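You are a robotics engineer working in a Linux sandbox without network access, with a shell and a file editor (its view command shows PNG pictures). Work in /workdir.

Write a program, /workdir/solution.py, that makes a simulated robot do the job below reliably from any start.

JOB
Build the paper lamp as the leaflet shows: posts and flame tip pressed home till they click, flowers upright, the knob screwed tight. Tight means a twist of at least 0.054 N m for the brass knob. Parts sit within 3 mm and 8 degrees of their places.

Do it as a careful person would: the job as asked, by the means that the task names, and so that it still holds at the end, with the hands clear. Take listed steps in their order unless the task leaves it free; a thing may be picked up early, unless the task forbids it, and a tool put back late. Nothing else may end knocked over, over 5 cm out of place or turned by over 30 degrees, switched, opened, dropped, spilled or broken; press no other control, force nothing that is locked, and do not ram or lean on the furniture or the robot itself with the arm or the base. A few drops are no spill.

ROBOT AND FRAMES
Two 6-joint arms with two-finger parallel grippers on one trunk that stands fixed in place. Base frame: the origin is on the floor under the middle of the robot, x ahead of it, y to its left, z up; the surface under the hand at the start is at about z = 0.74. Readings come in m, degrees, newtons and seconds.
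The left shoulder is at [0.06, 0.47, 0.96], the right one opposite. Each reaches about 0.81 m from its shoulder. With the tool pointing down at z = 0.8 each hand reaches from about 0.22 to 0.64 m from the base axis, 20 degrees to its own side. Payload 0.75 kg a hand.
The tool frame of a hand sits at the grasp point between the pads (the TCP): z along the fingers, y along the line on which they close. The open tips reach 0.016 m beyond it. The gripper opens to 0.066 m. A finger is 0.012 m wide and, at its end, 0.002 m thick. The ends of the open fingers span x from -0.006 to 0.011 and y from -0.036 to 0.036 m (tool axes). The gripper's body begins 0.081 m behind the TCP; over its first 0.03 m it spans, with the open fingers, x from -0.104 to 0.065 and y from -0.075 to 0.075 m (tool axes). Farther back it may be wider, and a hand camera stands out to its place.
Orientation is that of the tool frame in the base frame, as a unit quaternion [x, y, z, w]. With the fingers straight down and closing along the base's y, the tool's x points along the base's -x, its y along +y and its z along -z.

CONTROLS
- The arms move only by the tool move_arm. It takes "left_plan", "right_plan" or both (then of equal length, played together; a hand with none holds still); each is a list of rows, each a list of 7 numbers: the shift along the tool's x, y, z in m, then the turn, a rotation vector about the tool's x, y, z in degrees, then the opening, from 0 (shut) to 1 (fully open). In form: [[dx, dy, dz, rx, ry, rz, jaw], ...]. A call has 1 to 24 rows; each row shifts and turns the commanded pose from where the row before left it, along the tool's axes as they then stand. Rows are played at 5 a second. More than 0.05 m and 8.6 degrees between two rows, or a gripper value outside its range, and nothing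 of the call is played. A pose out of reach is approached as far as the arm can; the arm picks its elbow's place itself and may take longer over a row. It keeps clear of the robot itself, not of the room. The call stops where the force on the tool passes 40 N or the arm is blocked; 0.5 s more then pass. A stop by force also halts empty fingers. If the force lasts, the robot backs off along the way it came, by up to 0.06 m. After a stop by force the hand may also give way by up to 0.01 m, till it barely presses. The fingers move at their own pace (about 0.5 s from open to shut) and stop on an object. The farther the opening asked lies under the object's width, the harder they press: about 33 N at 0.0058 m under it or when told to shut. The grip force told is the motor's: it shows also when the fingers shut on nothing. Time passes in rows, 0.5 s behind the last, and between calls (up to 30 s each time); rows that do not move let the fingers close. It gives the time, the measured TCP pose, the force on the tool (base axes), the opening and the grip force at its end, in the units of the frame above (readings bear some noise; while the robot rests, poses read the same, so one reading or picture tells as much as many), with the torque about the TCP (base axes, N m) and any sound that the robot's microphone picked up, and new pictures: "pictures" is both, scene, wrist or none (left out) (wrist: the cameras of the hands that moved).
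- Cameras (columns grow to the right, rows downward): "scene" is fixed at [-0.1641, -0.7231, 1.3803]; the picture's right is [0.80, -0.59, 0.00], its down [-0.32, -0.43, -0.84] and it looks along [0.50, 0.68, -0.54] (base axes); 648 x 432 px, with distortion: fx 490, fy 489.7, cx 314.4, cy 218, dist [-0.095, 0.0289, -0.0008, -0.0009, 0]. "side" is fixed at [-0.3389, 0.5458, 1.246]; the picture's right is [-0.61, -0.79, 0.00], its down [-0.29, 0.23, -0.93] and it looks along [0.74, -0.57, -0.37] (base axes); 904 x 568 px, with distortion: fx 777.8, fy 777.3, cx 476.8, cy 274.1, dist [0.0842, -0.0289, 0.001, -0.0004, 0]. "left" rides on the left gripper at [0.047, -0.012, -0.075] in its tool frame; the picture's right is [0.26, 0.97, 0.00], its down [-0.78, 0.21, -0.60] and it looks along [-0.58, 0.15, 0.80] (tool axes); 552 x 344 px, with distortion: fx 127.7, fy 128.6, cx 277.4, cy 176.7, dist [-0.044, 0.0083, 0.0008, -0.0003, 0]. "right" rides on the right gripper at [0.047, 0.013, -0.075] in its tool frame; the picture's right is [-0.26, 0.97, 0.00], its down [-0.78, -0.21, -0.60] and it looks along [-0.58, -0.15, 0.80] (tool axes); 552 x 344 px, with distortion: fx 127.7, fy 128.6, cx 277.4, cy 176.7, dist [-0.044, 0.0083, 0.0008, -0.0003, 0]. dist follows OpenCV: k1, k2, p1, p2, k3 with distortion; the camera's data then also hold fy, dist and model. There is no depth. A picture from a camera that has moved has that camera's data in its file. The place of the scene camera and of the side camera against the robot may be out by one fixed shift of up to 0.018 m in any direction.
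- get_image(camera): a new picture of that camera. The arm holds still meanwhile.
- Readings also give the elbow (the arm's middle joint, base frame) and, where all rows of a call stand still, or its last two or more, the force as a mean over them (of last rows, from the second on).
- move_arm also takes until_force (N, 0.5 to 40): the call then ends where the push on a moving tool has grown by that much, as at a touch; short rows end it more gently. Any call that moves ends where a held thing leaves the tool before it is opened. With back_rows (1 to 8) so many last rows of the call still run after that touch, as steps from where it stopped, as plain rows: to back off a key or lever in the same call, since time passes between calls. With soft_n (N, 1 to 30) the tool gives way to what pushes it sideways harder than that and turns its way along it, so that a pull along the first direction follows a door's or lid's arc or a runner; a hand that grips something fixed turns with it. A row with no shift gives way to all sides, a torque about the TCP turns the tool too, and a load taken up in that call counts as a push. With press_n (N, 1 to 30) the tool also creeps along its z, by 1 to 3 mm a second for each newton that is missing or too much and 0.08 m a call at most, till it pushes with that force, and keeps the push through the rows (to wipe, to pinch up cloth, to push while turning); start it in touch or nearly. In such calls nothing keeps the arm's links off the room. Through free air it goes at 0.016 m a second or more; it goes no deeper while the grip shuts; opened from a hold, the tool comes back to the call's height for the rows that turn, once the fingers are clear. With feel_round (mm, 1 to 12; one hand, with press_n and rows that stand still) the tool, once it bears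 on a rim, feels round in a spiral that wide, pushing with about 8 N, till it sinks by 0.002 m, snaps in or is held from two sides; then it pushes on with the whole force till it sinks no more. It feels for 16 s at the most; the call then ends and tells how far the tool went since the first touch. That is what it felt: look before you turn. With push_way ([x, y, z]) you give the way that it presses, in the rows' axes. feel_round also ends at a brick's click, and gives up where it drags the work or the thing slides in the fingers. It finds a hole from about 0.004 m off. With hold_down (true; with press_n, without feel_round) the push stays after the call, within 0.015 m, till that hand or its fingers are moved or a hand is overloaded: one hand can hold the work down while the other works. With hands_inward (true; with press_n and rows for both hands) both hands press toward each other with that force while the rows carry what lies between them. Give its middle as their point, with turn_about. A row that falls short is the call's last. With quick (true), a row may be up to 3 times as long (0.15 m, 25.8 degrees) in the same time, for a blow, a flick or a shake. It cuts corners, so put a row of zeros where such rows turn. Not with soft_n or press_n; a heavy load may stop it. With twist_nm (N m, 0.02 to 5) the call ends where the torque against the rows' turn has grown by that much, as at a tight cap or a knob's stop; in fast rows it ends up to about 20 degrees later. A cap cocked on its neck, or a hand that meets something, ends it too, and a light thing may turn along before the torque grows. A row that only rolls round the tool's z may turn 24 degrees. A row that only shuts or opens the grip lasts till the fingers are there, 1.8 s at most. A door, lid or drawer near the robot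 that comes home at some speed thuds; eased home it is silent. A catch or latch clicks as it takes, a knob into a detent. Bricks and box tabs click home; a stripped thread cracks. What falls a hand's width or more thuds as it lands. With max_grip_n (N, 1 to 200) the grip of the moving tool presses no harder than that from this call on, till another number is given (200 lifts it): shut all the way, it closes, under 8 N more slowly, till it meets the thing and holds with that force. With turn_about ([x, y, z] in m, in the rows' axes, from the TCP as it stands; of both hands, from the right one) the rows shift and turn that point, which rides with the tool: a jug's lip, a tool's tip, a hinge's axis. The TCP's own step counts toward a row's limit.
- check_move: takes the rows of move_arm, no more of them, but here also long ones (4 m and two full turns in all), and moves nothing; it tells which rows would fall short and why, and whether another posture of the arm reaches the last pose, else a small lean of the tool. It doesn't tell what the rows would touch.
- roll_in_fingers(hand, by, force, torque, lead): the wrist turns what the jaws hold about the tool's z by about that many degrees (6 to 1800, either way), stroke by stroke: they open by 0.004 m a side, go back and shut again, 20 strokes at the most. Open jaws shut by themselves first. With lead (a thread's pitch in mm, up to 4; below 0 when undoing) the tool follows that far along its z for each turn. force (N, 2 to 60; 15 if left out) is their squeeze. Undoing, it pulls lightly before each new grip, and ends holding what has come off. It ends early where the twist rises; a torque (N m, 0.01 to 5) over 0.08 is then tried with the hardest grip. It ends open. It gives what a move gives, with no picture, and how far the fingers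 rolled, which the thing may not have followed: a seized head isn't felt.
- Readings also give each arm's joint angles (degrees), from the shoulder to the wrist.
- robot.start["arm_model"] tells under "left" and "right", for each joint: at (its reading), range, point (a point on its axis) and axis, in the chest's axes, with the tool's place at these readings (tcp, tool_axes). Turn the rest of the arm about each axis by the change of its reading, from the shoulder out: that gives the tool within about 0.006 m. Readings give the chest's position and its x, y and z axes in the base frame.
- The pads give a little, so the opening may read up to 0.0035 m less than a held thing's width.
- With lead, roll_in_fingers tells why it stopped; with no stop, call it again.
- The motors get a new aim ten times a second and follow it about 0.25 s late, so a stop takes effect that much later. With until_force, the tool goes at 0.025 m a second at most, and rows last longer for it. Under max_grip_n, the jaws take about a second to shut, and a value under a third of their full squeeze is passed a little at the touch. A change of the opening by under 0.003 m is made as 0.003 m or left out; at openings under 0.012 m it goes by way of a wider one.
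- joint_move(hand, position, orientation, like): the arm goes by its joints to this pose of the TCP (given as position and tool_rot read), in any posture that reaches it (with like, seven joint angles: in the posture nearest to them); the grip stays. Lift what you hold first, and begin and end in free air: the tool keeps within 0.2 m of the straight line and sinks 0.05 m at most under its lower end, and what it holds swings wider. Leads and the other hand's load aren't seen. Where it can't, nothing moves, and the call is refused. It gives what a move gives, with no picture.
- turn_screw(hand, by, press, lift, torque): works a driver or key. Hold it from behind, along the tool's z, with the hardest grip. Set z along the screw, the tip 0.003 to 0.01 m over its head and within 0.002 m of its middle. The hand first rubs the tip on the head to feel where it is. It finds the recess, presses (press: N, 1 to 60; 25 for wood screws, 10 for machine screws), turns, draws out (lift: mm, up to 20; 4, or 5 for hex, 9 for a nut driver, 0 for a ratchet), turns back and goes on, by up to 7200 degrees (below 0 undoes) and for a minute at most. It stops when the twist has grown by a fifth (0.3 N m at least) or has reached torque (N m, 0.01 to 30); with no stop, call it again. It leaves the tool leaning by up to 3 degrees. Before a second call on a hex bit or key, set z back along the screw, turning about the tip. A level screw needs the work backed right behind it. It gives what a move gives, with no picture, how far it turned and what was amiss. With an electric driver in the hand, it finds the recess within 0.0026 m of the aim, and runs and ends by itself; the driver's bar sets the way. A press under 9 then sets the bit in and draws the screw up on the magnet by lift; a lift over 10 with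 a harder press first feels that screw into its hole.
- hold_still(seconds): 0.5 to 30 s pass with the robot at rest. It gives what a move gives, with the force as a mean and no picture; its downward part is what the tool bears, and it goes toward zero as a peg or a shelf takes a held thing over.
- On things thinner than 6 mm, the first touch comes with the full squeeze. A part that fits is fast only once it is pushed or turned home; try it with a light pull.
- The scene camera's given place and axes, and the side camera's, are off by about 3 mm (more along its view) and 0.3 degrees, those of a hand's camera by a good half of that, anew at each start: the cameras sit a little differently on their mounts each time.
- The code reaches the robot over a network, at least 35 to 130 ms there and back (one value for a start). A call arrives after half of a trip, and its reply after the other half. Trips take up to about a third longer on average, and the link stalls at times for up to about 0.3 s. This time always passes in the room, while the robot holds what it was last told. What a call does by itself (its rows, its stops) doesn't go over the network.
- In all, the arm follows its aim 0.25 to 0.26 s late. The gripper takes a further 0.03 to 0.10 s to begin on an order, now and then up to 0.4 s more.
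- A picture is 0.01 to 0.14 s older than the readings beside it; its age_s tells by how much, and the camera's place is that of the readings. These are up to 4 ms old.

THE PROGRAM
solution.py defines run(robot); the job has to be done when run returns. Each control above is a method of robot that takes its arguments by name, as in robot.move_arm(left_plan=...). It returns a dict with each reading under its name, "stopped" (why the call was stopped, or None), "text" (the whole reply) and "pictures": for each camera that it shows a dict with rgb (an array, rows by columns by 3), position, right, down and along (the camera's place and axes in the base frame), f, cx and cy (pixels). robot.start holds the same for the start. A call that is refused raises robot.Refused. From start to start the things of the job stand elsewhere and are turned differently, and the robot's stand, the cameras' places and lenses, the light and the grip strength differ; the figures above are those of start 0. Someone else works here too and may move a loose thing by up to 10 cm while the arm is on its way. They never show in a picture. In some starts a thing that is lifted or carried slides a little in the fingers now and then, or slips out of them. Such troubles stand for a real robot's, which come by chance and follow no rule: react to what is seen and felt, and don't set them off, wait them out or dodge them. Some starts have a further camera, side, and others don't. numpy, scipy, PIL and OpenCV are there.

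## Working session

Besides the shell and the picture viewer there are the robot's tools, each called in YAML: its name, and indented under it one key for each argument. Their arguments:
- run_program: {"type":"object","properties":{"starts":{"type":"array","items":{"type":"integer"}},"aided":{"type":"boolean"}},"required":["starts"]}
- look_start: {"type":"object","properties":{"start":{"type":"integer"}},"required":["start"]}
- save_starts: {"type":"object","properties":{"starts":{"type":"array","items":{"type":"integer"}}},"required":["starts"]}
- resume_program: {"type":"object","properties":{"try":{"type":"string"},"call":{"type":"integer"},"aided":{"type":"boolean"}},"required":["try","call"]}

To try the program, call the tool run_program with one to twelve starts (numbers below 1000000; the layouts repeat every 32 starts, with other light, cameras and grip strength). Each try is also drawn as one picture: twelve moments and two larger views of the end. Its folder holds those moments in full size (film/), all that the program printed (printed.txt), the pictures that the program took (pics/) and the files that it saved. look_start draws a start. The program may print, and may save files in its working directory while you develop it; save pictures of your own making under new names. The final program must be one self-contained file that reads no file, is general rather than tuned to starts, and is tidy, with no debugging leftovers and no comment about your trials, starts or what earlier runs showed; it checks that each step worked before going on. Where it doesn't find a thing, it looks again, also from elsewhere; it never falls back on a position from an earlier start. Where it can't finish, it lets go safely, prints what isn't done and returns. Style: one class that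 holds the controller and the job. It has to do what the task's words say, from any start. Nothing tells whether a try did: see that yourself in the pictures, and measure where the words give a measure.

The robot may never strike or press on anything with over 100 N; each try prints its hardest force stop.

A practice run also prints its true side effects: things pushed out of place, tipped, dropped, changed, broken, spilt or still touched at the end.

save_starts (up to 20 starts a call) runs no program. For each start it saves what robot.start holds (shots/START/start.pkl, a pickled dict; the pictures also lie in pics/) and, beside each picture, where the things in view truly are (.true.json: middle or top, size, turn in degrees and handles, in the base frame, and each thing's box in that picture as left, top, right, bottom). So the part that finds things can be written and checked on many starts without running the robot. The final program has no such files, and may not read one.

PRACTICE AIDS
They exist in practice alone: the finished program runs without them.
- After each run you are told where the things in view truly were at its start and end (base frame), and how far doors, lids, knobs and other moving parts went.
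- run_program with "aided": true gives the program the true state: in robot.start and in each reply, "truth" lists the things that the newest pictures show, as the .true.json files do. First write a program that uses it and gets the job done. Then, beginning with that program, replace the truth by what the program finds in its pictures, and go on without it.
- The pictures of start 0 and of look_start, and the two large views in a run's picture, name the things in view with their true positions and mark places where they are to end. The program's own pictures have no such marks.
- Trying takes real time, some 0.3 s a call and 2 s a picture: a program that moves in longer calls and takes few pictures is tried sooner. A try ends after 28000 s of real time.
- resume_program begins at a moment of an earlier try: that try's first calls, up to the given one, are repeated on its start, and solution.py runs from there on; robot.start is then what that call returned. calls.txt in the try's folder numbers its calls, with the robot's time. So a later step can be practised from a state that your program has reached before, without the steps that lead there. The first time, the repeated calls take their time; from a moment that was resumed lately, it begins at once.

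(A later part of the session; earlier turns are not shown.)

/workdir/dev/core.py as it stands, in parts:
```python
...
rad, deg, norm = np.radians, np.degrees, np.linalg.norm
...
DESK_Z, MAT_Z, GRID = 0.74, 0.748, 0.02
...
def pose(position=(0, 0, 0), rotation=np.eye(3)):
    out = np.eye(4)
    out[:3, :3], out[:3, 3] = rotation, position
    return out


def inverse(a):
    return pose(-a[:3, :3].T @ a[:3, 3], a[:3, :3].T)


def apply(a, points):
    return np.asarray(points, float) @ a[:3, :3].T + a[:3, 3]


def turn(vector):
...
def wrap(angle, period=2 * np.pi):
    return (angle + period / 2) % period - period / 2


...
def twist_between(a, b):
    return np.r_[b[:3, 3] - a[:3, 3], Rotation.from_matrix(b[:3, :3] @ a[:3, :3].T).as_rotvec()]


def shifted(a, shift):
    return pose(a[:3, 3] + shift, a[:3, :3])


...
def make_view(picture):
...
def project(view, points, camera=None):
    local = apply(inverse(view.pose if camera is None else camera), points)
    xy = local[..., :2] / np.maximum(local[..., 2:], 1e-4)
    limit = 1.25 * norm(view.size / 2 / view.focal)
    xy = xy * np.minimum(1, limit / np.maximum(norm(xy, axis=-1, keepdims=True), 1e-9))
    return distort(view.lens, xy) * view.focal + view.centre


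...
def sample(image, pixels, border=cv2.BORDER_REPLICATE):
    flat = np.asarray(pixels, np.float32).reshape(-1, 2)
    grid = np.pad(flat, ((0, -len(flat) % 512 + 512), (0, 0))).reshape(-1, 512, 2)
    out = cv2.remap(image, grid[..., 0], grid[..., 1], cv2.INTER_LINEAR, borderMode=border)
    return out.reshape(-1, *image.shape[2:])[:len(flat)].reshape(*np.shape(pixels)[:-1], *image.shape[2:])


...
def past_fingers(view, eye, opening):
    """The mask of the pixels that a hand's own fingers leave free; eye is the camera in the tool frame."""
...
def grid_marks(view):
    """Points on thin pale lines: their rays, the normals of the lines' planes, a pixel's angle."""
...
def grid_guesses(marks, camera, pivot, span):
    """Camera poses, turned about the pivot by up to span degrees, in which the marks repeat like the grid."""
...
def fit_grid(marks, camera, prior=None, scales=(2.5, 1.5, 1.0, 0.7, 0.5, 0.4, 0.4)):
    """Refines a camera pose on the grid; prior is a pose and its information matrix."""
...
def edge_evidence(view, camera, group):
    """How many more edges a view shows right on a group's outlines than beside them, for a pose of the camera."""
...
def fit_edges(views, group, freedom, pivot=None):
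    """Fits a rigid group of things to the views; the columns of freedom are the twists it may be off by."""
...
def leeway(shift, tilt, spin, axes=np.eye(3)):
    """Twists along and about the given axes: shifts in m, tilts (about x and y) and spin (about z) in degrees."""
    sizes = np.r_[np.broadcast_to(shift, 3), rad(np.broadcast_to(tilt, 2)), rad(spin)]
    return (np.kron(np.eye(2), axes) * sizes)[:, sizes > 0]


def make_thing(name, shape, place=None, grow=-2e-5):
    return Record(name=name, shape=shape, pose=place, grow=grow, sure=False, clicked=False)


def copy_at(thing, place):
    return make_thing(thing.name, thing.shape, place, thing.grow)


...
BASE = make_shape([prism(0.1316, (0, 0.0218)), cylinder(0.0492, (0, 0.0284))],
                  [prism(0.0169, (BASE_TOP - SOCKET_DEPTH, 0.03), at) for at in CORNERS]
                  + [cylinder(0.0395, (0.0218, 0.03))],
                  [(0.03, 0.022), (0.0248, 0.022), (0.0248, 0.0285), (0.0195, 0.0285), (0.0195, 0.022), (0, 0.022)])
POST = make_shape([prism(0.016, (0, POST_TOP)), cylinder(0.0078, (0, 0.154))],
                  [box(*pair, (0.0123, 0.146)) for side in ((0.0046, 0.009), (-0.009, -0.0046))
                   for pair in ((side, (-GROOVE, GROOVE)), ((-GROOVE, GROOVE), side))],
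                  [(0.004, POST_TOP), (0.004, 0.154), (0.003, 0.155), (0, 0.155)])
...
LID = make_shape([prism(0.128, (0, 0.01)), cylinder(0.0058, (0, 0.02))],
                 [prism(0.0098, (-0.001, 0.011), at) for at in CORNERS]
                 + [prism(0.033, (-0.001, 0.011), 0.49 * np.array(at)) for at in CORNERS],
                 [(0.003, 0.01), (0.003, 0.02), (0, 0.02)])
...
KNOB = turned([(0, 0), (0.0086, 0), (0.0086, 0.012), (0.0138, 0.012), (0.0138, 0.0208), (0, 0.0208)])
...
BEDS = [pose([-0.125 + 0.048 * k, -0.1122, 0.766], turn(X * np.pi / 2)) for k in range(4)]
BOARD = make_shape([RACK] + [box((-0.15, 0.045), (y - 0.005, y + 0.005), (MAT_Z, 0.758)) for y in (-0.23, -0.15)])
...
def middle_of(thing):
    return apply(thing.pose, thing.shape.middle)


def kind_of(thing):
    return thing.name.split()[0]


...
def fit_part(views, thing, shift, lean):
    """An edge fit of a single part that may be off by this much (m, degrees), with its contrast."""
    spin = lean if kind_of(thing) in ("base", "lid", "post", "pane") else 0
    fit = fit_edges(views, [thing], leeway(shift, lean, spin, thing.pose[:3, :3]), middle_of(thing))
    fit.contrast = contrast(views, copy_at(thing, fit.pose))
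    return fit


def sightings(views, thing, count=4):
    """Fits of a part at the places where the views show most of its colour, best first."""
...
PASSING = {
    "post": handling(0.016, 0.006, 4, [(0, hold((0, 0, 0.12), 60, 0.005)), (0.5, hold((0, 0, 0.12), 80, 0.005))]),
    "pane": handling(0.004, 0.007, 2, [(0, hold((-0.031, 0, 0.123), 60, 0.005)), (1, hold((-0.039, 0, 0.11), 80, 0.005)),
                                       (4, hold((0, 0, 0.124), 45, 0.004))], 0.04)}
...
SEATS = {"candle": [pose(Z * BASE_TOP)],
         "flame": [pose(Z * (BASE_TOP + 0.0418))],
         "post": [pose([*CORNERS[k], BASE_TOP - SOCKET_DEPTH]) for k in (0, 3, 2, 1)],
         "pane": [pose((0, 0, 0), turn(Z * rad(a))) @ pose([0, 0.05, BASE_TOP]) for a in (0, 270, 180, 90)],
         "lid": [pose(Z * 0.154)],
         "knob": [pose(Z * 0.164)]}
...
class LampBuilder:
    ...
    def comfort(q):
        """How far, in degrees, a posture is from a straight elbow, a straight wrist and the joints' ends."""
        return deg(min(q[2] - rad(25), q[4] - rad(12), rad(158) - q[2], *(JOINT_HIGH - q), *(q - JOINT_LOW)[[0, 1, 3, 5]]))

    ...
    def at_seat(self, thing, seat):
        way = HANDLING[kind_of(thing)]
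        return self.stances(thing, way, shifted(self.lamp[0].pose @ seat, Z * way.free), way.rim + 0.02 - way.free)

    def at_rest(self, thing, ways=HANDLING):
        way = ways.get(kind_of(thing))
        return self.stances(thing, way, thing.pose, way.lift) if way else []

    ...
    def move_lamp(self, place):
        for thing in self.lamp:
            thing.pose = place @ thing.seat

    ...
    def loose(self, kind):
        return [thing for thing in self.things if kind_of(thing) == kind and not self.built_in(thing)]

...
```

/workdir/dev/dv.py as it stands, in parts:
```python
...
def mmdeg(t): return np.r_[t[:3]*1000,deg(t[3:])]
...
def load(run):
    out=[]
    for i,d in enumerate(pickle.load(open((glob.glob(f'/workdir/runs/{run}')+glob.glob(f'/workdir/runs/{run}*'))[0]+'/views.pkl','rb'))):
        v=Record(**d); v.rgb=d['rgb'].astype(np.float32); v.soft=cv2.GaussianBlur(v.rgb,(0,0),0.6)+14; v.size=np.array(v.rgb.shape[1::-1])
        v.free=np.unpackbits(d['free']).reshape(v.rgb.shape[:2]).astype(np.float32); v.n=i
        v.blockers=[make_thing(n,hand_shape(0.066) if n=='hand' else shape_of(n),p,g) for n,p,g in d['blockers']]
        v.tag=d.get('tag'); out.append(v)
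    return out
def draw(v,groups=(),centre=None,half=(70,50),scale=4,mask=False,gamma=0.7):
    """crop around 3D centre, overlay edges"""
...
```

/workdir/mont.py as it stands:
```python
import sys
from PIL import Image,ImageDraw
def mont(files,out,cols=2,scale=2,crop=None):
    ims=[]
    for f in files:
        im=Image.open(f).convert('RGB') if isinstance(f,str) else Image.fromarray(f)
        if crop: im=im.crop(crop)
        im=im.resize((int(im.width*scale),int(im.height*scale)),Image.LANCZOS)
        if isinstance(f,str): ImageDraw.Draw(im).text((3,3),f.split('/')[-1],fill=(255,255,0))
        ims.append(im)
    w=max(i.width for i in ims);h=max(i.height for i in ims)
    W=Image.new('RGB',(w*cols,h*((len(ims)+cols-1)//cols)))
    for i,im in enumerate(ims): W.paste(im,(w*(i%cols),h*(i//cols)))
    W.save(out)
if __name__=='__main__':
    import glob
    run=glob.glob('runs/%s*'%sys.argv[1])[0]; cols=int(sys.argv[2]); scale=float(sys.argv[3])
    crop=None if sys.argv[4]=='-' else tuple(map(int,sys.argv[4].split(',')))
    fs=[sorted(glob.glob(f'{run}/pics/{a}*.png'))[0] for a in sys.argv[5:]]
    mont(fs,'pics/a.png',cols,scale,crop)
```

```bash
cd /workdir && grep -H "hangs" runs/04[012]*/log.txt runs/039*/log.txt | cut -c1-170; sed -n 68,140p src/82_insert.py; sed -n 272,303p src/82_insert.py; for r in runs/042*; do n=$(grep -n "SAVED 12" $r/log.txt | cut -d: -f1); echo $r; tail -n +$n $r/log.txt | grep -E " (lower|slide|in|grip|knob|sits|misfit) " | head -9 | cut -c16-120 | sed 's/  */ /g' | tr '\n' '|'; echo; done
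```

```text
runs/041_start38/log.txt:[ 903.1 #741]    hangs 15.22 (0.8, 0.3) (0.8, 0.4) (0.8, 0.5)
runs/041_start38/log.txt:[ 916.9 #755]    hangs 16.26 (0.85, 0.5) (0.85, 0.6) (0.84, 0.7)
runs/041_start38/log.txt:[ 929.4 #768]    hangs 16.02 (0.85, 0.1) (0.84, 0.2) (0.83, 0.5)
runs/041_start38/log.txt:[ 942.9 #783]    hangs 12.19 (0.81, 3.8) (0.81, 3.8) (0.81, 3.9)
runs/042_start38/log.txt:[ 909.1 #751]    hangs 15.88 (0.81, 0.3) (0.83, 0.4) (0.83, 0.6)
runs/042_start48/log.txt:[ 707.4 #581]    hangs 14.7 (0.92, 0.2) (0.92, 0.2) (0.92, 0.4)
runs/042_start48/log.txt:[ 724.7 #597]    hangs 16.25 (0.93, 0.2) (0.92, 0.3) (0.92, 0.4)
runs/042_start48/log.txt:[ 737.4 #611]    hangs 15.66 (0.93, -0.0) (0.93, 0.1) (0.93, 0.2)
runs/042_start49/log.txt:[ 863.1 #711]    hangs 16.34 (0.91, 0.2) (0.91, 0.3) (0.91, 0.4)
runs/042_start50/log.txt:[ 866.6 #709]    hangs 15.2 (0.87, 0.4) (0.87, 0.5) (0.87, 0.6)
runs/042_start50/log.txt:[ 879.3 #723]    hangs 14.31 (0.82, 0.4) (0.83, 0.4) (0.81, 0.6)
runs/042_start55/log.txt:[ 831.2 #694]    hangs 16.41 (0.9, 0.0) (0.91, 0.1) (0.9, 0.2)
runs/039_start44/log.txt:[ 175.6 #142]    hangs 11.62 (0.2, 1.3) (0.44, 5.6) (0.41, 7.2)

    def enter(self, arm, seat, watched=False):
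        """Finds the mouth of the seat: leaning, the part dips its lowest corner in, slides home and is righted."""
        way, outward = arm.way, (self.lamp[0].pose @ seat)[:3, 3] - SHOULDER[arm.side] - arm.errors[12:]
        corners = [self.lamp[0].pose[:3, :3] @ unit(np.array([*corner, 0])) for corner in CORNERS]
        toward = max(corners, key=lambda corner: corner @ outward - sum(
            self.solve(arm, self.over(arm, seat, height, lean=np.cross(Z, corner) * rad(way.lean + 2))) is None
            for height in (0, way.rim + 0.012)))
        lean, clear, misses, aim = np.cross(Z, toward) * rad(way.lean), way.rim + 0.005, [], np.zeros(2)
        for attempt in range(14):
            aside = self.random.normal(size=2) * min(attempt, 4) * 0.0003 - toward[:2] * way.lead
            self.lower(arm, seat, clear + 0.004, clear, aside, lean, True)
            self.sight(arm, watched)
            if norm(self.offset(arm, seat) - [*aside, clear]) > 0.005:
                continue
            self.lower(arm, seat, clear, way.rim - 0.003, aside + aim, lean, False)
            aim = np.clip(aim - 0.4 * (self.offset(arm, seat)[:2] - aside), -0.0012, 0.0012)
            for force in (0, 1, 2, 3):
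                if not way.inside < self.height(arm, seat) < way.rim + 0.003:
                    break
                goal = self.over(arm, seat, way.rim - 0.004, aside + 1.6 * toward[:2] * way.lead, lean)
                self.glide(arm, goal, 0.002, push=force * (toward * way.lead * 400 - Z))
                note("slide", 1e3 * self.offset(arm, seat), self.reply[arm.side + "_contact_force"])
            if way.lean and self.height(arm, seat) < way.rim - 0.0005:
                self.glide(arm, self.over(arm, seat, way.inside - 0.0035), 0.002, push=-Z * 2.0)
                note("righted", 1e3 * self.offset(arm, seat), self.reply[arm.side + "_contact_force"])
            self.sight(arm, watched)
            error = np.clip(np.median(misses) - way.rim, 0, 0.002) if misses else 0.0
            misses.append(self.height(arm, seat))
            if misses[-1] - error < way.inside or arm.held.clicked or self.caught(arm, seat):
                return
            self.rise(arm, misses[-1] + 0.008 - self.height(arm, seat))
        arm.awry = not watched
        raise Stuck("the %s does not find its seat" % arm.held.name)

    def plug(self, arm, seat):
        """Sets the flame on its peg: there it gives under a light push, or else takes the candle along when lifted."""
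        way, upright = arm.way, np.zeros(3)
        self.lower(arm, seat, way.rim + 0.009, way.rim + 0.005, (0, 0), upright, True)
        for attempt in range(8):
            self.sight(arm)
            aside = self.random.normal(size=2) * min(attempt, 3) * 0.0003
            self.lower(arm, seat, way.rim + 0.004, way.rim - 0.002, aside, upright, False)
            heights = [self.height(arm, seat)]
            for force in (4, 7, 9):
                self.push_down(arm, self.over(arm, seat, 0, aside), force)
                heights.append(self.height(arm, seat))
                if heights[-1] < way.inside or min(max(heights), way.rim) - heights[-1] > 0.0009 or arm.held.clicked:
                    return
            if self.caught(arm, seat):
                return
        arm.awry = True
        raise Stuck("the flame does not find its peg")

    def caught(self, arm, seat):
        """Lifts the flame or the knob a little; True, and it is let down again, where the part under it comes along."""
        lift, start, under = TRIAL_LIFT.get(kind_of(arm.held)), self.height(arm, seat), self.lamp[-1]
        if lift is None or norm(self.offset(arm, seat)) > arm.way.rim + 0.005:
            return False
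        for extra in (0, 0.001, 0.002):
            if self.height(arm, seat) < start + lift:
                self.glide(arm, self.over(arm, seat, start + lift + extra), 0.002, free=False)
        view = self.look(arm)
        fits = [fit_edges([view], [copy_at(under, shifted(under.pose, Z * height))], leeway((0.001, 0.001, 0.0015), 2, 0),
                          arm.held.pose[:3, 3]) for height in (0, 0.004, 0.008)]
        note("hangs", 1e3 * self.height(arm, seat), *[(round(fit.quality, 2), round(float(1e3 * (fit.pose[2, 3] - under.pose[2, 3])), 1)) for fit in fits])
        risen = max(fits, key=lambda fit: fit.quality).pose[2, 3] - under.pose[2, 3]
        if risen < 0.001 + lift / 4 and not arm.held.clicked:
            return False
        self.glide(arm, self.over(arm, seat, arm.way.rest), 0.002, free=False)
        return True

    def pane_over(self, arm, seat, corner, tilt, swing=0.0):
        self.move_lamp(self.lamp[0].pose)

    def put_in(self, stance, seat):
        """Puts the held part into its seat and lets go of it."""
        arm, way, seat = stance.arm, stance.way, seat @ stance.spin
        thing, kind = arm.held, kind_of(arm.held)
        self.make_room(arm)
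        self.travel(arm, stance.path[0])
        arm.planned = arm.grip
        self.sight(arm)
        watched = kind in PASSING and self.watch(arm, seat)
        if watched:
            self.sight(arm, True)
        if kind == "pane":
            self.thread(arm, seat, watched)
            self.make_room(arm)
            self.let_down(arm, seat)
        elif kind == "flame":
            self.plug(arm, seat)
        else:
            self.enter(arm, seat, watched)
            self.make_room(arm)
            self.glide(arm, self.over(arm, seat, way.rest - 0.001), 0.003, push=-Z * 1.0)
            note("in", 1e3 * self.offset(arm, seat))
        if kind in PRESSING and not thing.clicked:
            self.press(arm, self.over(arm, seat, 0), *((10, 0.0025) if kind == "flame" else (4, 0.0035)))
        if kind == "knob":
            self.start_thread(arm)
            seat = shifted(seat, Z * way.rest)
        self.adopt(thing, seat)
        self.let_go(arm)
        self.move_lamp(self.lamp[0].pose)
runs/042_start38
 route knob 1.76 right right 35.0 35.0| take knob 0.88 111 [ 0.23 -0.56 -0.07]| grip 0.69 0.89 [ 0.23 -0.15 0.29]| grip 0.57 0.83 SLID [-0.02 -0.17 1.44]| lower [ 0.01 -0.44 -1.32] [0.3, 1.1, 3.9]| grip 0.66 0.62 [-0.08 0.02 -0.13]| lower [ 0.17 2.80 4.08] [1.7, 1.0, 8.5]| slide [-0.01 2.45 11.08] [-0.4, 0.2, 8.0]| slide [ 0.54 2.94 10.91] [1.5, 1.3, 10.6]|
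runs/042_start47
 route knob 1.14 right right 20.0 20.0| take knob 0.85 99 [ 0.36 1.02 0.05]| grip 0.61 0.88 SLID [-0.38 -0.26 2.18]| grip 0.82 0.82 [-0.05 0.08 0.03]| lower [ 0.19 0.30 -0.71] [2.2, 1.2, 4.3]| grip 0.83 0.83 [-0.11 -0.07 -0.14]| lower [ 0.43 0.78 0.40] [0.7, 2.0, 4.8]| grip 0.82 0.82 [-0.04 0.02 -0.01]| in [-0.04 0.87 6.31]|
runs/042_start48
 route knob 1.17 left left 0.0 0.0| take knob 0.64 68 [-0.00 -0.25 -0.12]| grip 0.55 0.52 [-0.38 -0.08 -0.32]| grip 0.62 0.71 [-0.45 0.06 -0.26]| lower [ 0.31 0.01 1.99] [14.7, -18.1, 2.7]| grip 0.59 0.75 [-0.37 -0.05 -0.30]| lower [ 0.40 0.52 3.23] [13.9, -17.6, 3.1]| slide [ 0.37 -0.46 10.14] [-12.2, 14.2, -1.1]| slide [ 1.67 -0.33 9.71] [7.2, -8.3, 14.5]|
runs/042_start49
 route knob 0.85 left left 20.0 20.0| take knob 0.8 94 [ 0.38 0.38 0.01]| grip 0.86 0.86 [ 0.35 0.02 0.32]| grip 0.56 0.71 [-0.09 0.03 -0.09]| lower [ 0.75 2.50 -1.82] [-3.4, 4.4, 1.2]| grip 0.8 0.8 [ 0.13 -0.04 0.03]| lower [ 2.56 -1.11 1.86] [6.5, -6.8, 11.4]| slide [ 2.31 -0.78 9.02] [9.1, -10.6, 7.4]| slide [ 1.66 -0.26 8.98] [-7.5, 9.1, 2.8]|
runs/042_start50
 route knob 1.5 left left 35.0 35.0| take knob 0.82 102 [ 0.14 -0.71 -0.22]| grip 0.91 0.91 [ 0.03 0.16 0.04]| grip 0.84 0.84 [ 0.10 -0.02 -0.00]| lower [ 0.04 0.03 -2.33] [2.9, -3.4, 4.0]| grip 0.81 0.81 [-0.02 0.06 -0.02]| lower [ 0.91 0.51 3.57] [-1.9, 2.9, 5.3]| slide [ 0.88 0.28 10.55] [-9.2, 13.9, -0.1]| slide [ 1.07 -0.03 10.55] [-4.9, 5.6, 3.4]|
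runs/042_start52
 route knob 0.88 left left 20.0 20.0| take knob 0.82 96 [ 0.40 0.70 0.16]| grip 0.35 0.9 SLID [ 0.58 -0.05 2.30]| grip 0.69 0.68 [-0.06 0.05 -0.00]| lower [-0.33 0.07 -0.74] [13.7, -17.6, 0.9]| grip 0.77 0.77 [ 0.02 -0.05 0.03]| lower [ 0.99 0.92 0.02] [0.7, -1.9, 5.3]| grip 0.87 0.87 [ 0.05 0.03 0.21]| in [ 0.25 0.33 6.56]|
runs/042_start54
 route knob 0.92 left left 20.0 20.0| take knob 0.79 96 [ 0.02 -0.73 -0.12]| grip 0.92 0.92 [ 0.58 0.02 0.74]| grip 0.89 0.89 [ 0.54 0.07 0.62]| lower [ 0.28 -0.63 -0.52] [0.2, -1.8, 3.9]| grip 0.62 0.93 SLID [ 0.43 0.10 0.47]| lower [ 0.35 -0.53 1.52] [1.1, -2.2, 4.4]| slide [ 0.37 0.17 6.66] [-11.3, 13.3, -1.0]| grip 0.91 0.91 [ 0.03 0.08 0.11]|
runs/042_start55
 route knob 1.77 left left 35.0 35.0| take knob 0.72 96 [ 0.11 -0.47 0.10]| grip 0.49 0.82 SLID [-1.32 0.19 0.90]| grip 0.82 0.82 [-0.15 0.10 -0.05]| lower [ 1.12 -0.09 -1.55] [0.9, -0.7, 2.6]| grip 0.81 0.81 [-0.17 -0.03 -0.14]| lower [ 1.07 -2.49 4.00] [5.7, -7.8, 11.0]| slide [ 0.66 -2.24 11.09] [-6.4, 8.3, 4.2]| slide [ 1.09 -2.57 11.05] [-1.3, 0.7, 10.0]|
```

```bash
cd /workdir && cat > dev/t_k167.py <<'E'
from dv import *
from PIL import Image
def pic(run,name):
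    d=json.load(open(f'/workdir/runs/{run}/pics/{name}.json')); d['rgb']=np.array(Image.open(f'/workdir/runs/{run}/pics/{name}.png').convert('RGB'))
    v=make_view(d); v.n=name; return v
if __name__=='__main__':
    v0=pic('043_start167','000_left')
    mount=pose([0.047,-0.012,-0.075],np.linalg.qr(np.c_[[0.26,0.97,0],[-0.78,0.21,-0.6],[-0.58,0.15,0.8]])[0])
    u,_,vt=np.linalg.svd(np.c_[[0.26,0.97,0],[-0.78,0.21,-0.6],[-0.58,0.15,0.8]]); mount[:3,:3]=u@vt
    ims=[]
    for n in ('977_left','980_left','984_left'):
        v=pic('043_start167',n); v.pose=shifted(v.pose,np.array([-0.47,0,0])); v.free=past_fingers(v,mount,0.028)
        marks=grid_marks(v); tool=v.pose@inverse(mount)
        fits=[fit_grid(marks,g) for g in grid_guesses(marks,v.pose,tool[:3,3],8)]
        f=max(fits,key=lambda f:f.hits); print(n,f.hits,f.share,mmdeg(twist_between(v.pose,f.pose)))
        best=None
        for i in (-1,0,1):
          for j in (-1,0,1):
            v.pose=shifted(f.pose,GRID*np.array([i,j,0]))
            lid=make_thing('lid',LID,pose([0,0.002,0.902]))
            g=fit_edges([v],[lid],leeway(0.003,1,1))
            if best is None or g.quality>best[0].quality: best=(g,v.pose)
        g,v.pose=best; lid.pose=g.pose; print(' lid',g.quality,g.count,1e3*g.pose[:3,3])
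        tool=v.pose@inverse(mount)
        knob=make_thing('knob',KNOB,pose(apply(tool,(0.004,0,0.009))-Z*0.016))
        k=fit_edges([v],[knob],leeway(0.002,4,0),middle_of(knob)); knob.pose=k.pose
        print(' knob',k.quality,k.count,mmdeg(twist_between(lid.pose@pose(Z*0.01),k.pose)),'in tool',1e3*apply(inverse(tool)@k.pose,Z*0.016), 'tilt',deg(np.arccos(-tool[2,2])))
        v.blockers=[knob]
        ims.append(draw(v,[[knob],[lid]],middle_of(knob),(60,50),5))
    mont(ims,'/workdir/pics/a.png',2,1)
E
cd dev && python3 t_k167.py
```

```text
977_left 1340 0.8661926308985133 [ 4.25  3.70  1.60 -0.10  1.61 -0.52]
 lid 0.7550057011035801 549 [   1.30    2.90  901.98]
 knob 0.881462427943925 67 [ 0.69 -1.35 40.84 -2.40 -0.94 -0.27] in tool [ 4.39  0.77  7.60] tilt 20.133235949750585
980_left 1454 0.9380645161290323 [ 4.18  3.78  0.50 -0.22  1.65 -0.38]
 lid 0.7804965205534349 524 [   1.20    2.82  901.30]
 knob 0.7736138324631642 58 [-0.15  0.86 14.74 -2.38  0.74 -0.20] in tool [ 4.16  0.41  8.25] tilt 19.460842491246108
984_left 1423 0.9442601194426012 [ 4.24  3.66  0.55 -0.22  1.59 -0.37]
 lid 0.7371515370471937 479 [   1.16    2.58  901.26]
 knob 0.7534113160814776 58 [ 0.01  1.21  8.86 -2.95 -1.52 -0.23] in tool [ 3.75  0.80  7.76] tilt 19.676131995173296
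```

View /workdir/pics/a.png

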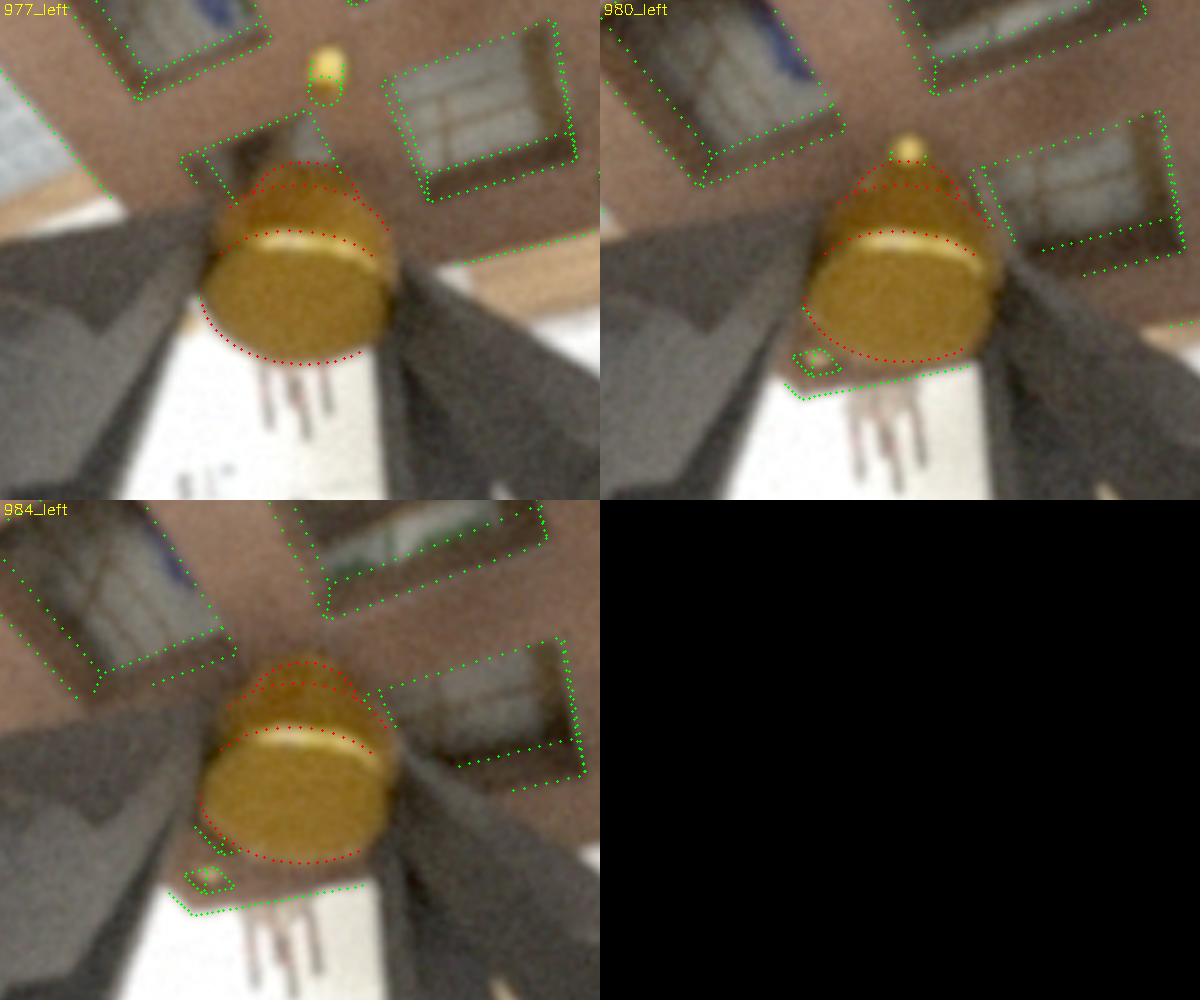

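```bash
cd /workdir && cat > dev/t_far.py <<'E'
from dv import *
def state(name):
    j=object.__new__(LampBuilder); d,_=pickle.load(open('/workdir/runs/'+name,'rb')); vars(j).update(d)
    for t in [*j.things,j.board]: t.shape=getattr(core,kind_of(t).upper())
    return j
core.note=lambda *a:None
if __name__=='__main__':
  for run in ('042_start54','042_start55','042_start49','042_start38'):
    j=state(run+'/state_06.pkl')
    for a in j.arms:
        e=a.errors[12:]; e[:2]=np.array([-0.57,-0.05])+wrap(e[:2]+[0.57,0.05],0.05); a.anchor=None
    j.move_lamp(pose([-0.089,-0.034,MAT_Z]))
    for t in j.things:
        if t.name in('knob','lid'): t.pose=None
    p=j.loose('post')[0]
    for tag,P in (('bed',BEDS[3]),('moved',shifted(BEDS[3],np.array([-0.001,-0.003,0]))),('roll+3',BEDS[3]@pose((0,0,0),turn(Z*rad(3)))),('roll-3',BEDS[3]@pose((0,0,0),turn(Z*rad(-3)))),('low',shifted(BEDS[3],-Z*0.002)),
                  ('flip',BEDS[3]@pose(Z*0.155,turn(Y*np.pi)))):
        p.pose=P
        print(run,tag,[(s.arm.side,round(s.cost,1),round(min(j.comfort(q) for q in s.path))) for s in j.at_rest(p)],[(s.arm.side,round(s.cost,1),round(min(j.comfort(q) for q in s.path))) for s in j.at_rest(p,PASSING)])
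    print([(s.arm.side,round(s.cost,1)) for s in j.at_seat(p,SEATS['post'][3])])
E
cd dev && python3 t_far.py; cd ..; ls runs/043_start26/pics/*.png | xargs -n1 basename | sort -n | tail -4
```

```text
042_start54 bed [('right', np.float64(1.5), 6), ('right', np.float64(1.7), 6), ('right', np.float64(2.0), 4)] [('right', np.float64(1.5), 11), ('right', np.float64(2.3), 6)]
042_start54 moved [('right', np.float64(1.4), 7), ('right', np.float64(1.7), 7), ('right', np.float64(1.9), 5)] [('right', np.float64(1.4), 11), ('right', np.float64(2.1), 7)]
042_start54 roll+3 [('right', np.float64(1.1), 8), ('right', np.float64(1.5), 8), ('right', np.float64(1.6), 7), ('right', np.float64(2.4), 3)] [('right', np.float64(1.4), 13), ('right', np.float64(2.0), 9)]
042_start54 roll-3 [('right', np.float64(1.9), 4), ('right', np.float64(2.1), 4)] [('right', np.float64(1.9), 8)]
042_start54 low [('right', np.float64(1.5), 6), ('right', np.float64(1.8), 6), ('right', np.float64(2.0), 4)] [('right', np.float64(2.7), 6)]
042_start54 flip [] []
[('left', np.float64(0.3)), ('left', np.float64(0.5)), ('left', np.float64(0.6)), ('left', np.float64(0.9)), ('right', np.float64(1.3)), ('right', np.float64(1.5)), ('left', np.float64(1.8)), ('right', np.float64(1.9)), ('right', np.float64(2.8))]
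042_start55 bed [('right', np.float64(1.6), 5), ('right', np.float64(1.9), 5), ('right', np.float64(2.2), 3)] [('right', np.float64(1.6), 10), ('right', np.float64(2.5), 5)]
042_start55 moved [('right', np.float64(1.5), 6), ('right', np.float64(1.8), 6), ('right', np.float64(2.1), 4)] [('right', np.float64(1.5), 10), ('right', np.float64(2.2), 6)]
042_start55 roll+3 [('right', np.float64(1.3), 8), ('right', np.float64(1.6), 7), ('right', np.float64(1.7), 6), ('right', np.float64(2.6), 2)] [('right', np.float64(1.5), 12), ('right', np.float64(2.1), 8)]
042_start55 roll-3 [('right', np.float64(2.1), 3), ('right', np.float64(2.2), 3)] [('right', np.float64(2.1), 7)]
042_start55 low [('right', np.float64(1.6), 5), ('right', np.float64(1.9), 5), ('right', np.float64(2.2), 3)] [('right', np.float64(2.8), 5)]
042_start55 flip [] []
[('left', np.float64(0.3)), ('left', np.float64(0.5)), ('left', np.float64(0.6)), ('left', np.float64(0.9)), ('right', np.float64(1.4)), ('left', np.float64(1.6)), ('right', np.float64(1.6)), ('right', np.float64(2.0))]
042_start49 bed [('right', np.float64(1.3), 7), ('right', np.float64(1.6), 7), ('right', np.float64(1.8), 6)] [('right', np.float64(1.4), 11), ('right', np.float64(2.2), 7)]
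042_start49 moved [('right', np.float64(1.2), 8), ('right', np.float64(1.6), 7), ('right', np.float64(1.7), 6)] [('right', np.float64(1.4), 12), ('right', np.float64(1.9), 8)]
042_start49 roll+3 [('right', np.float64(1.0), 9), ('right', np.float64(1.4), 8), ('right', np.float64(1.4), 8), ('right', np.float64(2.2), 5)] [('right', np.float64(1.4), 13), ('right', np.float64(1.9), 10)]
042_start49 roll-3 [('right', np.float64(1.7), 5), ('right', np.float64(1.9), 5), ('right', np.float64(2.4), 2)] [('right', np.float64(1.8), 9), ('right', np.float64(2.9), 3)]
042_start49 low [('right', np.float64(1.3), 7), ('right', np.float64(1.7), 7), ('right', np.float64(1.9), 5)] [('right', np.float64(2.5), 7)]
042_start49 flip [] []
[('left', np.float64(0.3)), ('left', np.float64(0.5)), ('left', np.float64(0.6)), ('left', np.float64(0.9)), ('right', np.float64(1.4)), ('right', np.float64(1.6)), ('right', np.float64(1.9)), ('left', np.float64(2.0))]
042_start38 bed [('right', np.float64(1.6), 6), ('right', np.float64(1.9), 5), ('right', np.float64(2.2), 4)] [('right', np.float64(1.6), 10), ('right', np.float64(2.5), 5)]
042_start38 moved [('right', np.float64(1.5), 6), ('right', np.float64(1.8), 6), ('right', np.float64(2.1), 4)] [('right', np.float64(1.5), 10), ('right', np.float64(2.2), 6)]
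042_start38 roll+3 [('right', np.float64(1.2), 8), ('right', np.float64(1.6), 7), ('right', np.float64(1.7), 6), ('right', np.float64(2.7), 2)] [('right', np.float64(1.5), 12), ('right', np.float64(2.1), 8)]
042_start38 roll-3 [('right', np.float64(2.0), 3), ('right', np.float64(2.2), 3)] [('right', np.float64(2.1), 8)]
042_start38 low [('right', np.float64(1.6), 5), ('right', np.float64(1.9), 5), ('right', np.float64(2.2), 3)] [('right', np.float64(2.8), 5)]
042_start38 flip [] []
[('left', np.float64(0.3)), ('left', np.float64(0.5)), ('left', np.float64(0.6)), ('left', np.float64(0.9)), ('right', np.float64(1.5)), ('right', np.float64(1.7)), ('left', np.float64(1.8)), ('right', np.float64(2.1))]
368_left.png
388_right.png
399_right.png
402_right.png
```

```bash
cd /workdir && cat > dev/t_p26.py <<'E'
from t_k167 import *
u,_,vt=np.linalg.svd(np.c_[[-0.26,0.97,0],[-0.78,-0.21,-0.6],[-0.58,-0.15,0.8]]); mount=pose([0.047,0.013,-0.075],u@vt)
board=make_thing('board',BOARD,np.eye(4)); base=make_thing('base',BASE,pose([-0.089,-0.034,MAT_Z],turn(Z*rad(-1.2))))
views=[]
for n in ('399_right','402_right'):
    v=pic('043_start26',n); v.pose=shifted(v.pose,np.array([-0.57,-0.05,0])); v.free=past_fingers(v,mount,0.028)
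    marks=grid_marks(v); tool=v.pose@inverse(mount)
    f=max([fit_grid(marks,g) for g in grid_guesses(marks,v.pose,tool[:3,3],8)],key=lambda f:f.hits); print(n,f.hits,f.share,mmdeg(twist_between(v.pose,f.pose)))
    cams=[shifted(f.pose,GRID*np.array([i,j,0])) for i in (-1,0,1) for j in (-1,0,1)]
    v.pose=fit_grid(marks,max(cams,key=lambda c:edge_evidence(v,c,[board,base]))).pose
    v.blockers=[board,base]+[make_thing('post %d'%k,POST,base.pose@SEATS['post'][k]) for k in range(3)]
    v.grey=np.median(sample(v.soft,project(v,np.array([(x,y,MAT_Z) for x in np.arange(-0.125,0,0.02) for y in (-0.17,-0.19,-0.21)]))),axis=0)
    views.append(v)
p=make_thing('post 4',POST,shifted(BEDS[3],Z*0.02))
f=fit_part(views,p,0.003,2); print('first',f.quality,f.contrast,mmdeg(twist_between(BEDS[3],f.pose)))
ss=sightings(views,p,2)
for s in ss[:8]: print(round(s.quality,2),round(s.contrast,2),s.count,mmdeg(twist_between(BEDS[3],s.pose)),s.pose[:3,2],deg(np.arcsin(s.pose[2,:2])))
g=fit_part(views,copy_at(p,ss[0].pose),0.002,2); print(g.quality,g.contrast,g.pose[:3,2],deg(np.arcsin(g.pose[2,:2])))
t=fit_part(views,copy_at(p,shifted(BEDS[3],np.array([-0.001,-0.003,0]))),0.002,2); print('true',t.quality,t.contrast,t.count)
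mont([draw(v,[[copy_at(p,x.pose)]],middle_of(p),(100,80),3) for x in (g,t) for v in views],'/workdir/pics/a.png',2,1)
E
cd dev && python3 t_p26.py
```

```text
399_right 1919 0.860924181247196 [-6.82  5.82  4.52 -1.10 -4.73  3.32]
402_right 2246 0.8488284202569917 [ -8.89 -12.90   1.43  -1.07  -3.27   4.89]
first 0.5436101183961676 0.37936648597769207 [-0.35  2.94 14.23 -0.25 -0.91 -0.12]
0.74 0.66 725 [ 4.88  1.64 -7.81 -0.07 92.04 -0.12] [-0.00 -1.00  0.00] [-87.96  -2.04]
0.69 0.67 594 [   4.70 -143.53   -7.33  125.78   -0.50 -128.66] [ 0.00  1.00 -0.00] [-88.67   1.30]
0.6 0.58 544 [   5.53 -128.12   -8.37  126.22    0.37 -128.27] [-0.00  1.00  0.00] [-89.07   0.92]
0.54 0.4 587 [ 0.12 25.68 -9.02 -0.11 85.56  0.07] [ 0.00 -1.00  0.00] [-85.56   4.44]
0.7509752806434022 0.6519195367516292 [-0.00 -1.00  0.00] [-88.18  -1.81]
true 0.7446472780245904 0.7886784439479118 631
```

View /workdir/pics/a.png

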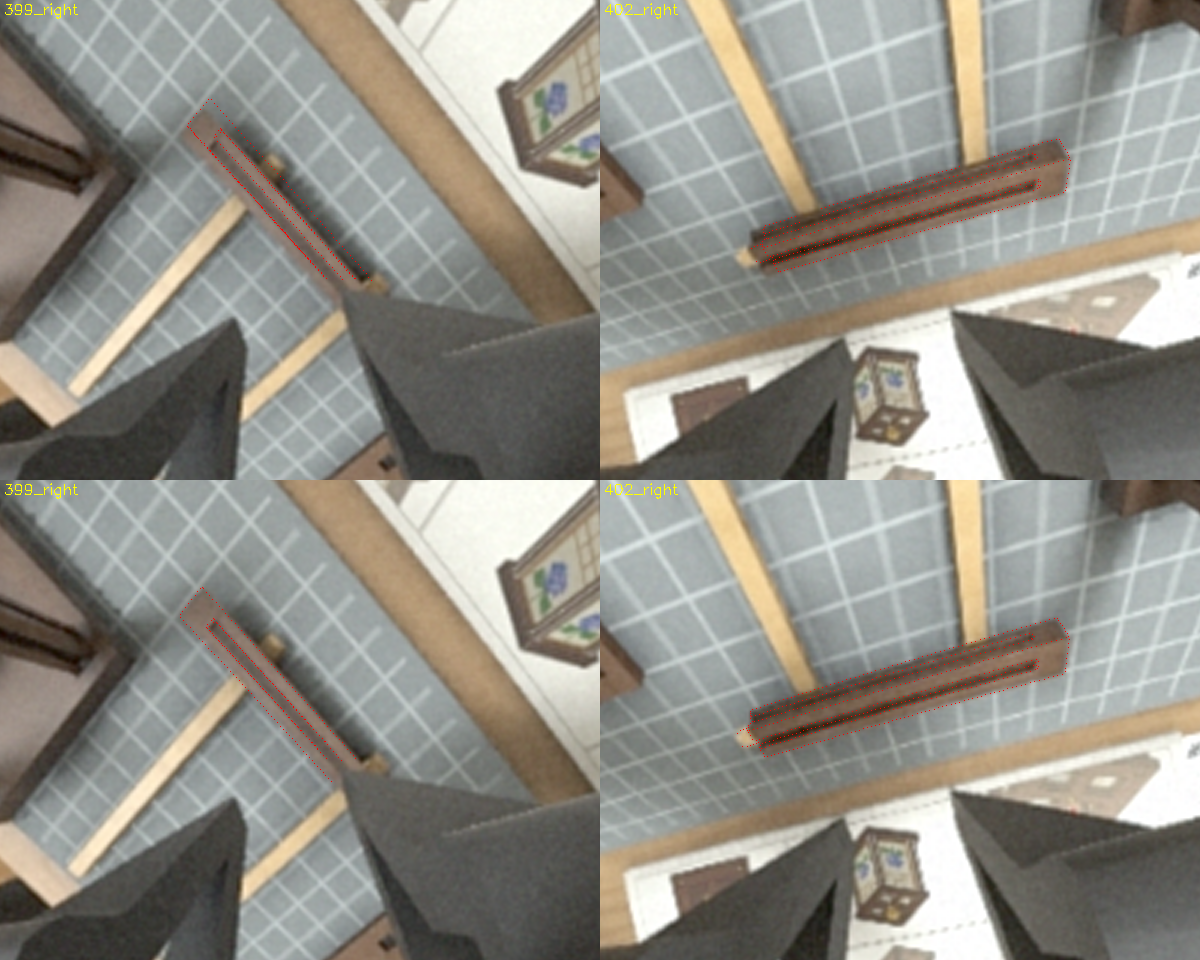

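```bash
cd /workdir && for f in runs/0[2-4]*/log.txt; do grep -n -E "left the tool|slipped out" $f | cut -d: -f1 | head -3 | while read n; do echo "$f: $(head -n $n $f | grep -E ' take | gripped' | tail -2 | cut -c1-42 | tr '\n' ' ' | sed 's/  */ /g') => $(sed -n ${n}p $f | cut -c1-110| sed 's/  */ /g')"; done; done; grep -h "Trouble" runs/0[34]*/printed.txt | sed 's/[0-9]\+/N/g' | sort | uniq -c | sort -rn
```

```text
runs/029_start4/log.txt: [ 695.9 #570] take lid 0.87 510 [ 0.17 [ 699.2 #573] gripped 0.0151 24.2 [-0.1  => [ 699.2 #574] !! move_arm stopped in row 3 (right hand): the held thing left the tool; the commanded pose i
runs/029_start4/log.txt: [ 695.9 #570] take lid 0.87 510 [ 0.17 [ 699.2 #573] gripped 0.0151 24.2 [-0.1  => [ 701.0 #574] TROUBLE the right arm stopped: stopped in row 3 (right hand): the held thing left the tool; t
runs/030_start7/log.txt: [ 704.8 #584] take lid 0.93 533 [-0.03 [ 708.1 #587] gripped 0.0151 32.5 [ 1.2  => [ 708.1 #588] !! move_arm stopped in row 3 (right hand): the held thing left the tool; the commanded pose i
runs/030_start7/log.txt: [ 704.8 #584] take lid 0.93 533 [-0.03 [ 708.1 #587] gripped 0.0151 32.5 [ 1.2  => [ 710.0 #588] TROUBLE the right arm stopped: stopped in row 3 (right hand): the held thing left the tool; t
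runs/030_start7/log.txt: [ 723.5 #601] take lid 0.91 520 [ 0.10 [ 726.8 #604] gripped 0.0151 33.7 [ 0.9  => [ 726.8 #605] !! move_arm stopped in row 3 (right hand): the held thing left the tool; the commanded pose i
runs/031_start5/log.txt: [ 756.4 #618] take knob 0.65 85 [ 0.51 [ 759.5 #621] gripped 0.0264 29.7 [ 0.3  => [1174.0 #902] !! move_arm stopped in row 2 (right hand): the held thing left the tool; the commanded pose i
runs/031_start5/log.txt: [ 756.4 #618] take knob 0.65 85 [ 0.51 [ 759.5 #621] gripped 0.0264 29.7 [ 0.3  => [1175.5 #902] TROUBLE the right arm stopped: stopped in row 2 (right hand): the held thing left the tool; t
runs/031_start6/log.txt: [ 900.5 #792] take lid 0.86 490 [ 0.37 [ 903.6 #795] gripped 0.0151 33.0 [ 1.0  => [ 904.7 #799] !! move_arm stopped in row 4 (right hand): the held thing left the tool; the commanded pose i
runs/031_start6/log.txt: [ 900.5 #792] take lid 0.86 490 [ 0.37 [ 903.6 #795] gripped 0.0151 33.0 [ 1.0  => [ 907.2 #799] TROUBLE the right arm stopped: stopped in row 4 (right hand): the held thing left the tool; t
runs/033_start35/log.txt: [ 909.2 #725] take knob 0.83 105 [-0.02 [ 913.5 #729] gripped 0.0264 28.9 [-0.1  => [ 913.5 #730] !! move_arm stopped in row 3 (left hand): the held thing left the tool; the commanded pose is
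runs/033_start35/log.txt: [ 909.2 #725] take knob 0.83 105 [-0.02 [ 913.5 #729] gripped 0.0264 28.9 [-0.1  => [ 915.4 #730] TROUBLE the left arm stopped: stopped in row 3 (left hand): the held thing left the tool; the
runs/038_start20/log.txt: [ 834.3 #680] take knob 0.79 93 [ 0.24 [ 838.8 #684] gripped 0.0262 25.5 [-1.6  => [1246.0 #955] !! move_arm stopped in row 1 (right hand): the held thing left the tool; the commanded pose i
runs/038_start20/log.txt: [ 834.3 #680] take knob 0.79 93 [ 0.24 [ 838.8 #684] gripped 0.0262 25.5 [-1.6  => [1248.0 #955] TROUBLE the right arm stopped: stopped in row 1 (right hand): the held thing left the tool; t
runs/038_start23/log.txt: [1067.5 #790] take knob 0.59 74 [ 1.13 [1072.2 #794] gripped 0.0264 31.0 [ 0.4  => [1072.2 #795] !! move_arm stopped in row 3 (left hand): the held thing left the tool; the commanded pose is
runs/038_start23/log.txt: [1067.5 #790] take knob 0.59 74 [ 1.13 [1072.2 #794] gripped 0.0264 31.0 [ 0.4  => [1074.3 #795] TROUBLE the left arm stopped: stopped in row 3 (left hand): the held thing left the tool; the
     32 Trouble: the flame is out of reach.
      8 Trouble: the lamp is not where it was.
      8 Trouble: the knob is out of reach.
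      6 Trouble: the right arm stopped: stopped in row N (right hand): the held thing left the tool; the commanded pose is now the measured one.
      6 Trouble: the post N has swung round in the fingers.
      6 Trouble: the pane jams in its grooves.
      6 Trouble: the other hand cannot watch the pane.
      6 Trouble: the flame is not where it was.
      6 Trouble: the candle is not where it was.
      5 Trouble: the post N is out of reach.
      5 Trouble: the base is not to be found.
      4 Trouble: the pane N is out of reach.
      4 Trouble: the flame does not sit in its place.
      4 Trouble: the flame does not find its peg.
      3 Trouble: the knob is not to be found.
      3 Trouble: the fingers did not get hold of the flame.
      2 Trouble: the left arm stopped: stopped in row N (left hand): the held thing left the tool; the commanded pose is now the measured one.
      2 Trouble: a pose is out of reach.
      1 Trouble: the right arm stopped: stopped in row N (right hand): the force on the tool passed its limit at N N (the readings are from after the stop); the commanded pose is now the measured one.
      1 Trouble: the post N does not find its seat.
      1 Trouble: the pane does not find its grooves.
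      1 Trouble: the pane N does not sit in its place.
      1 Trouble: the knob is not where it was.
      1 Trouble: the knob does not sit in its place.
      1 Trouble: the knob does not get tight.
```

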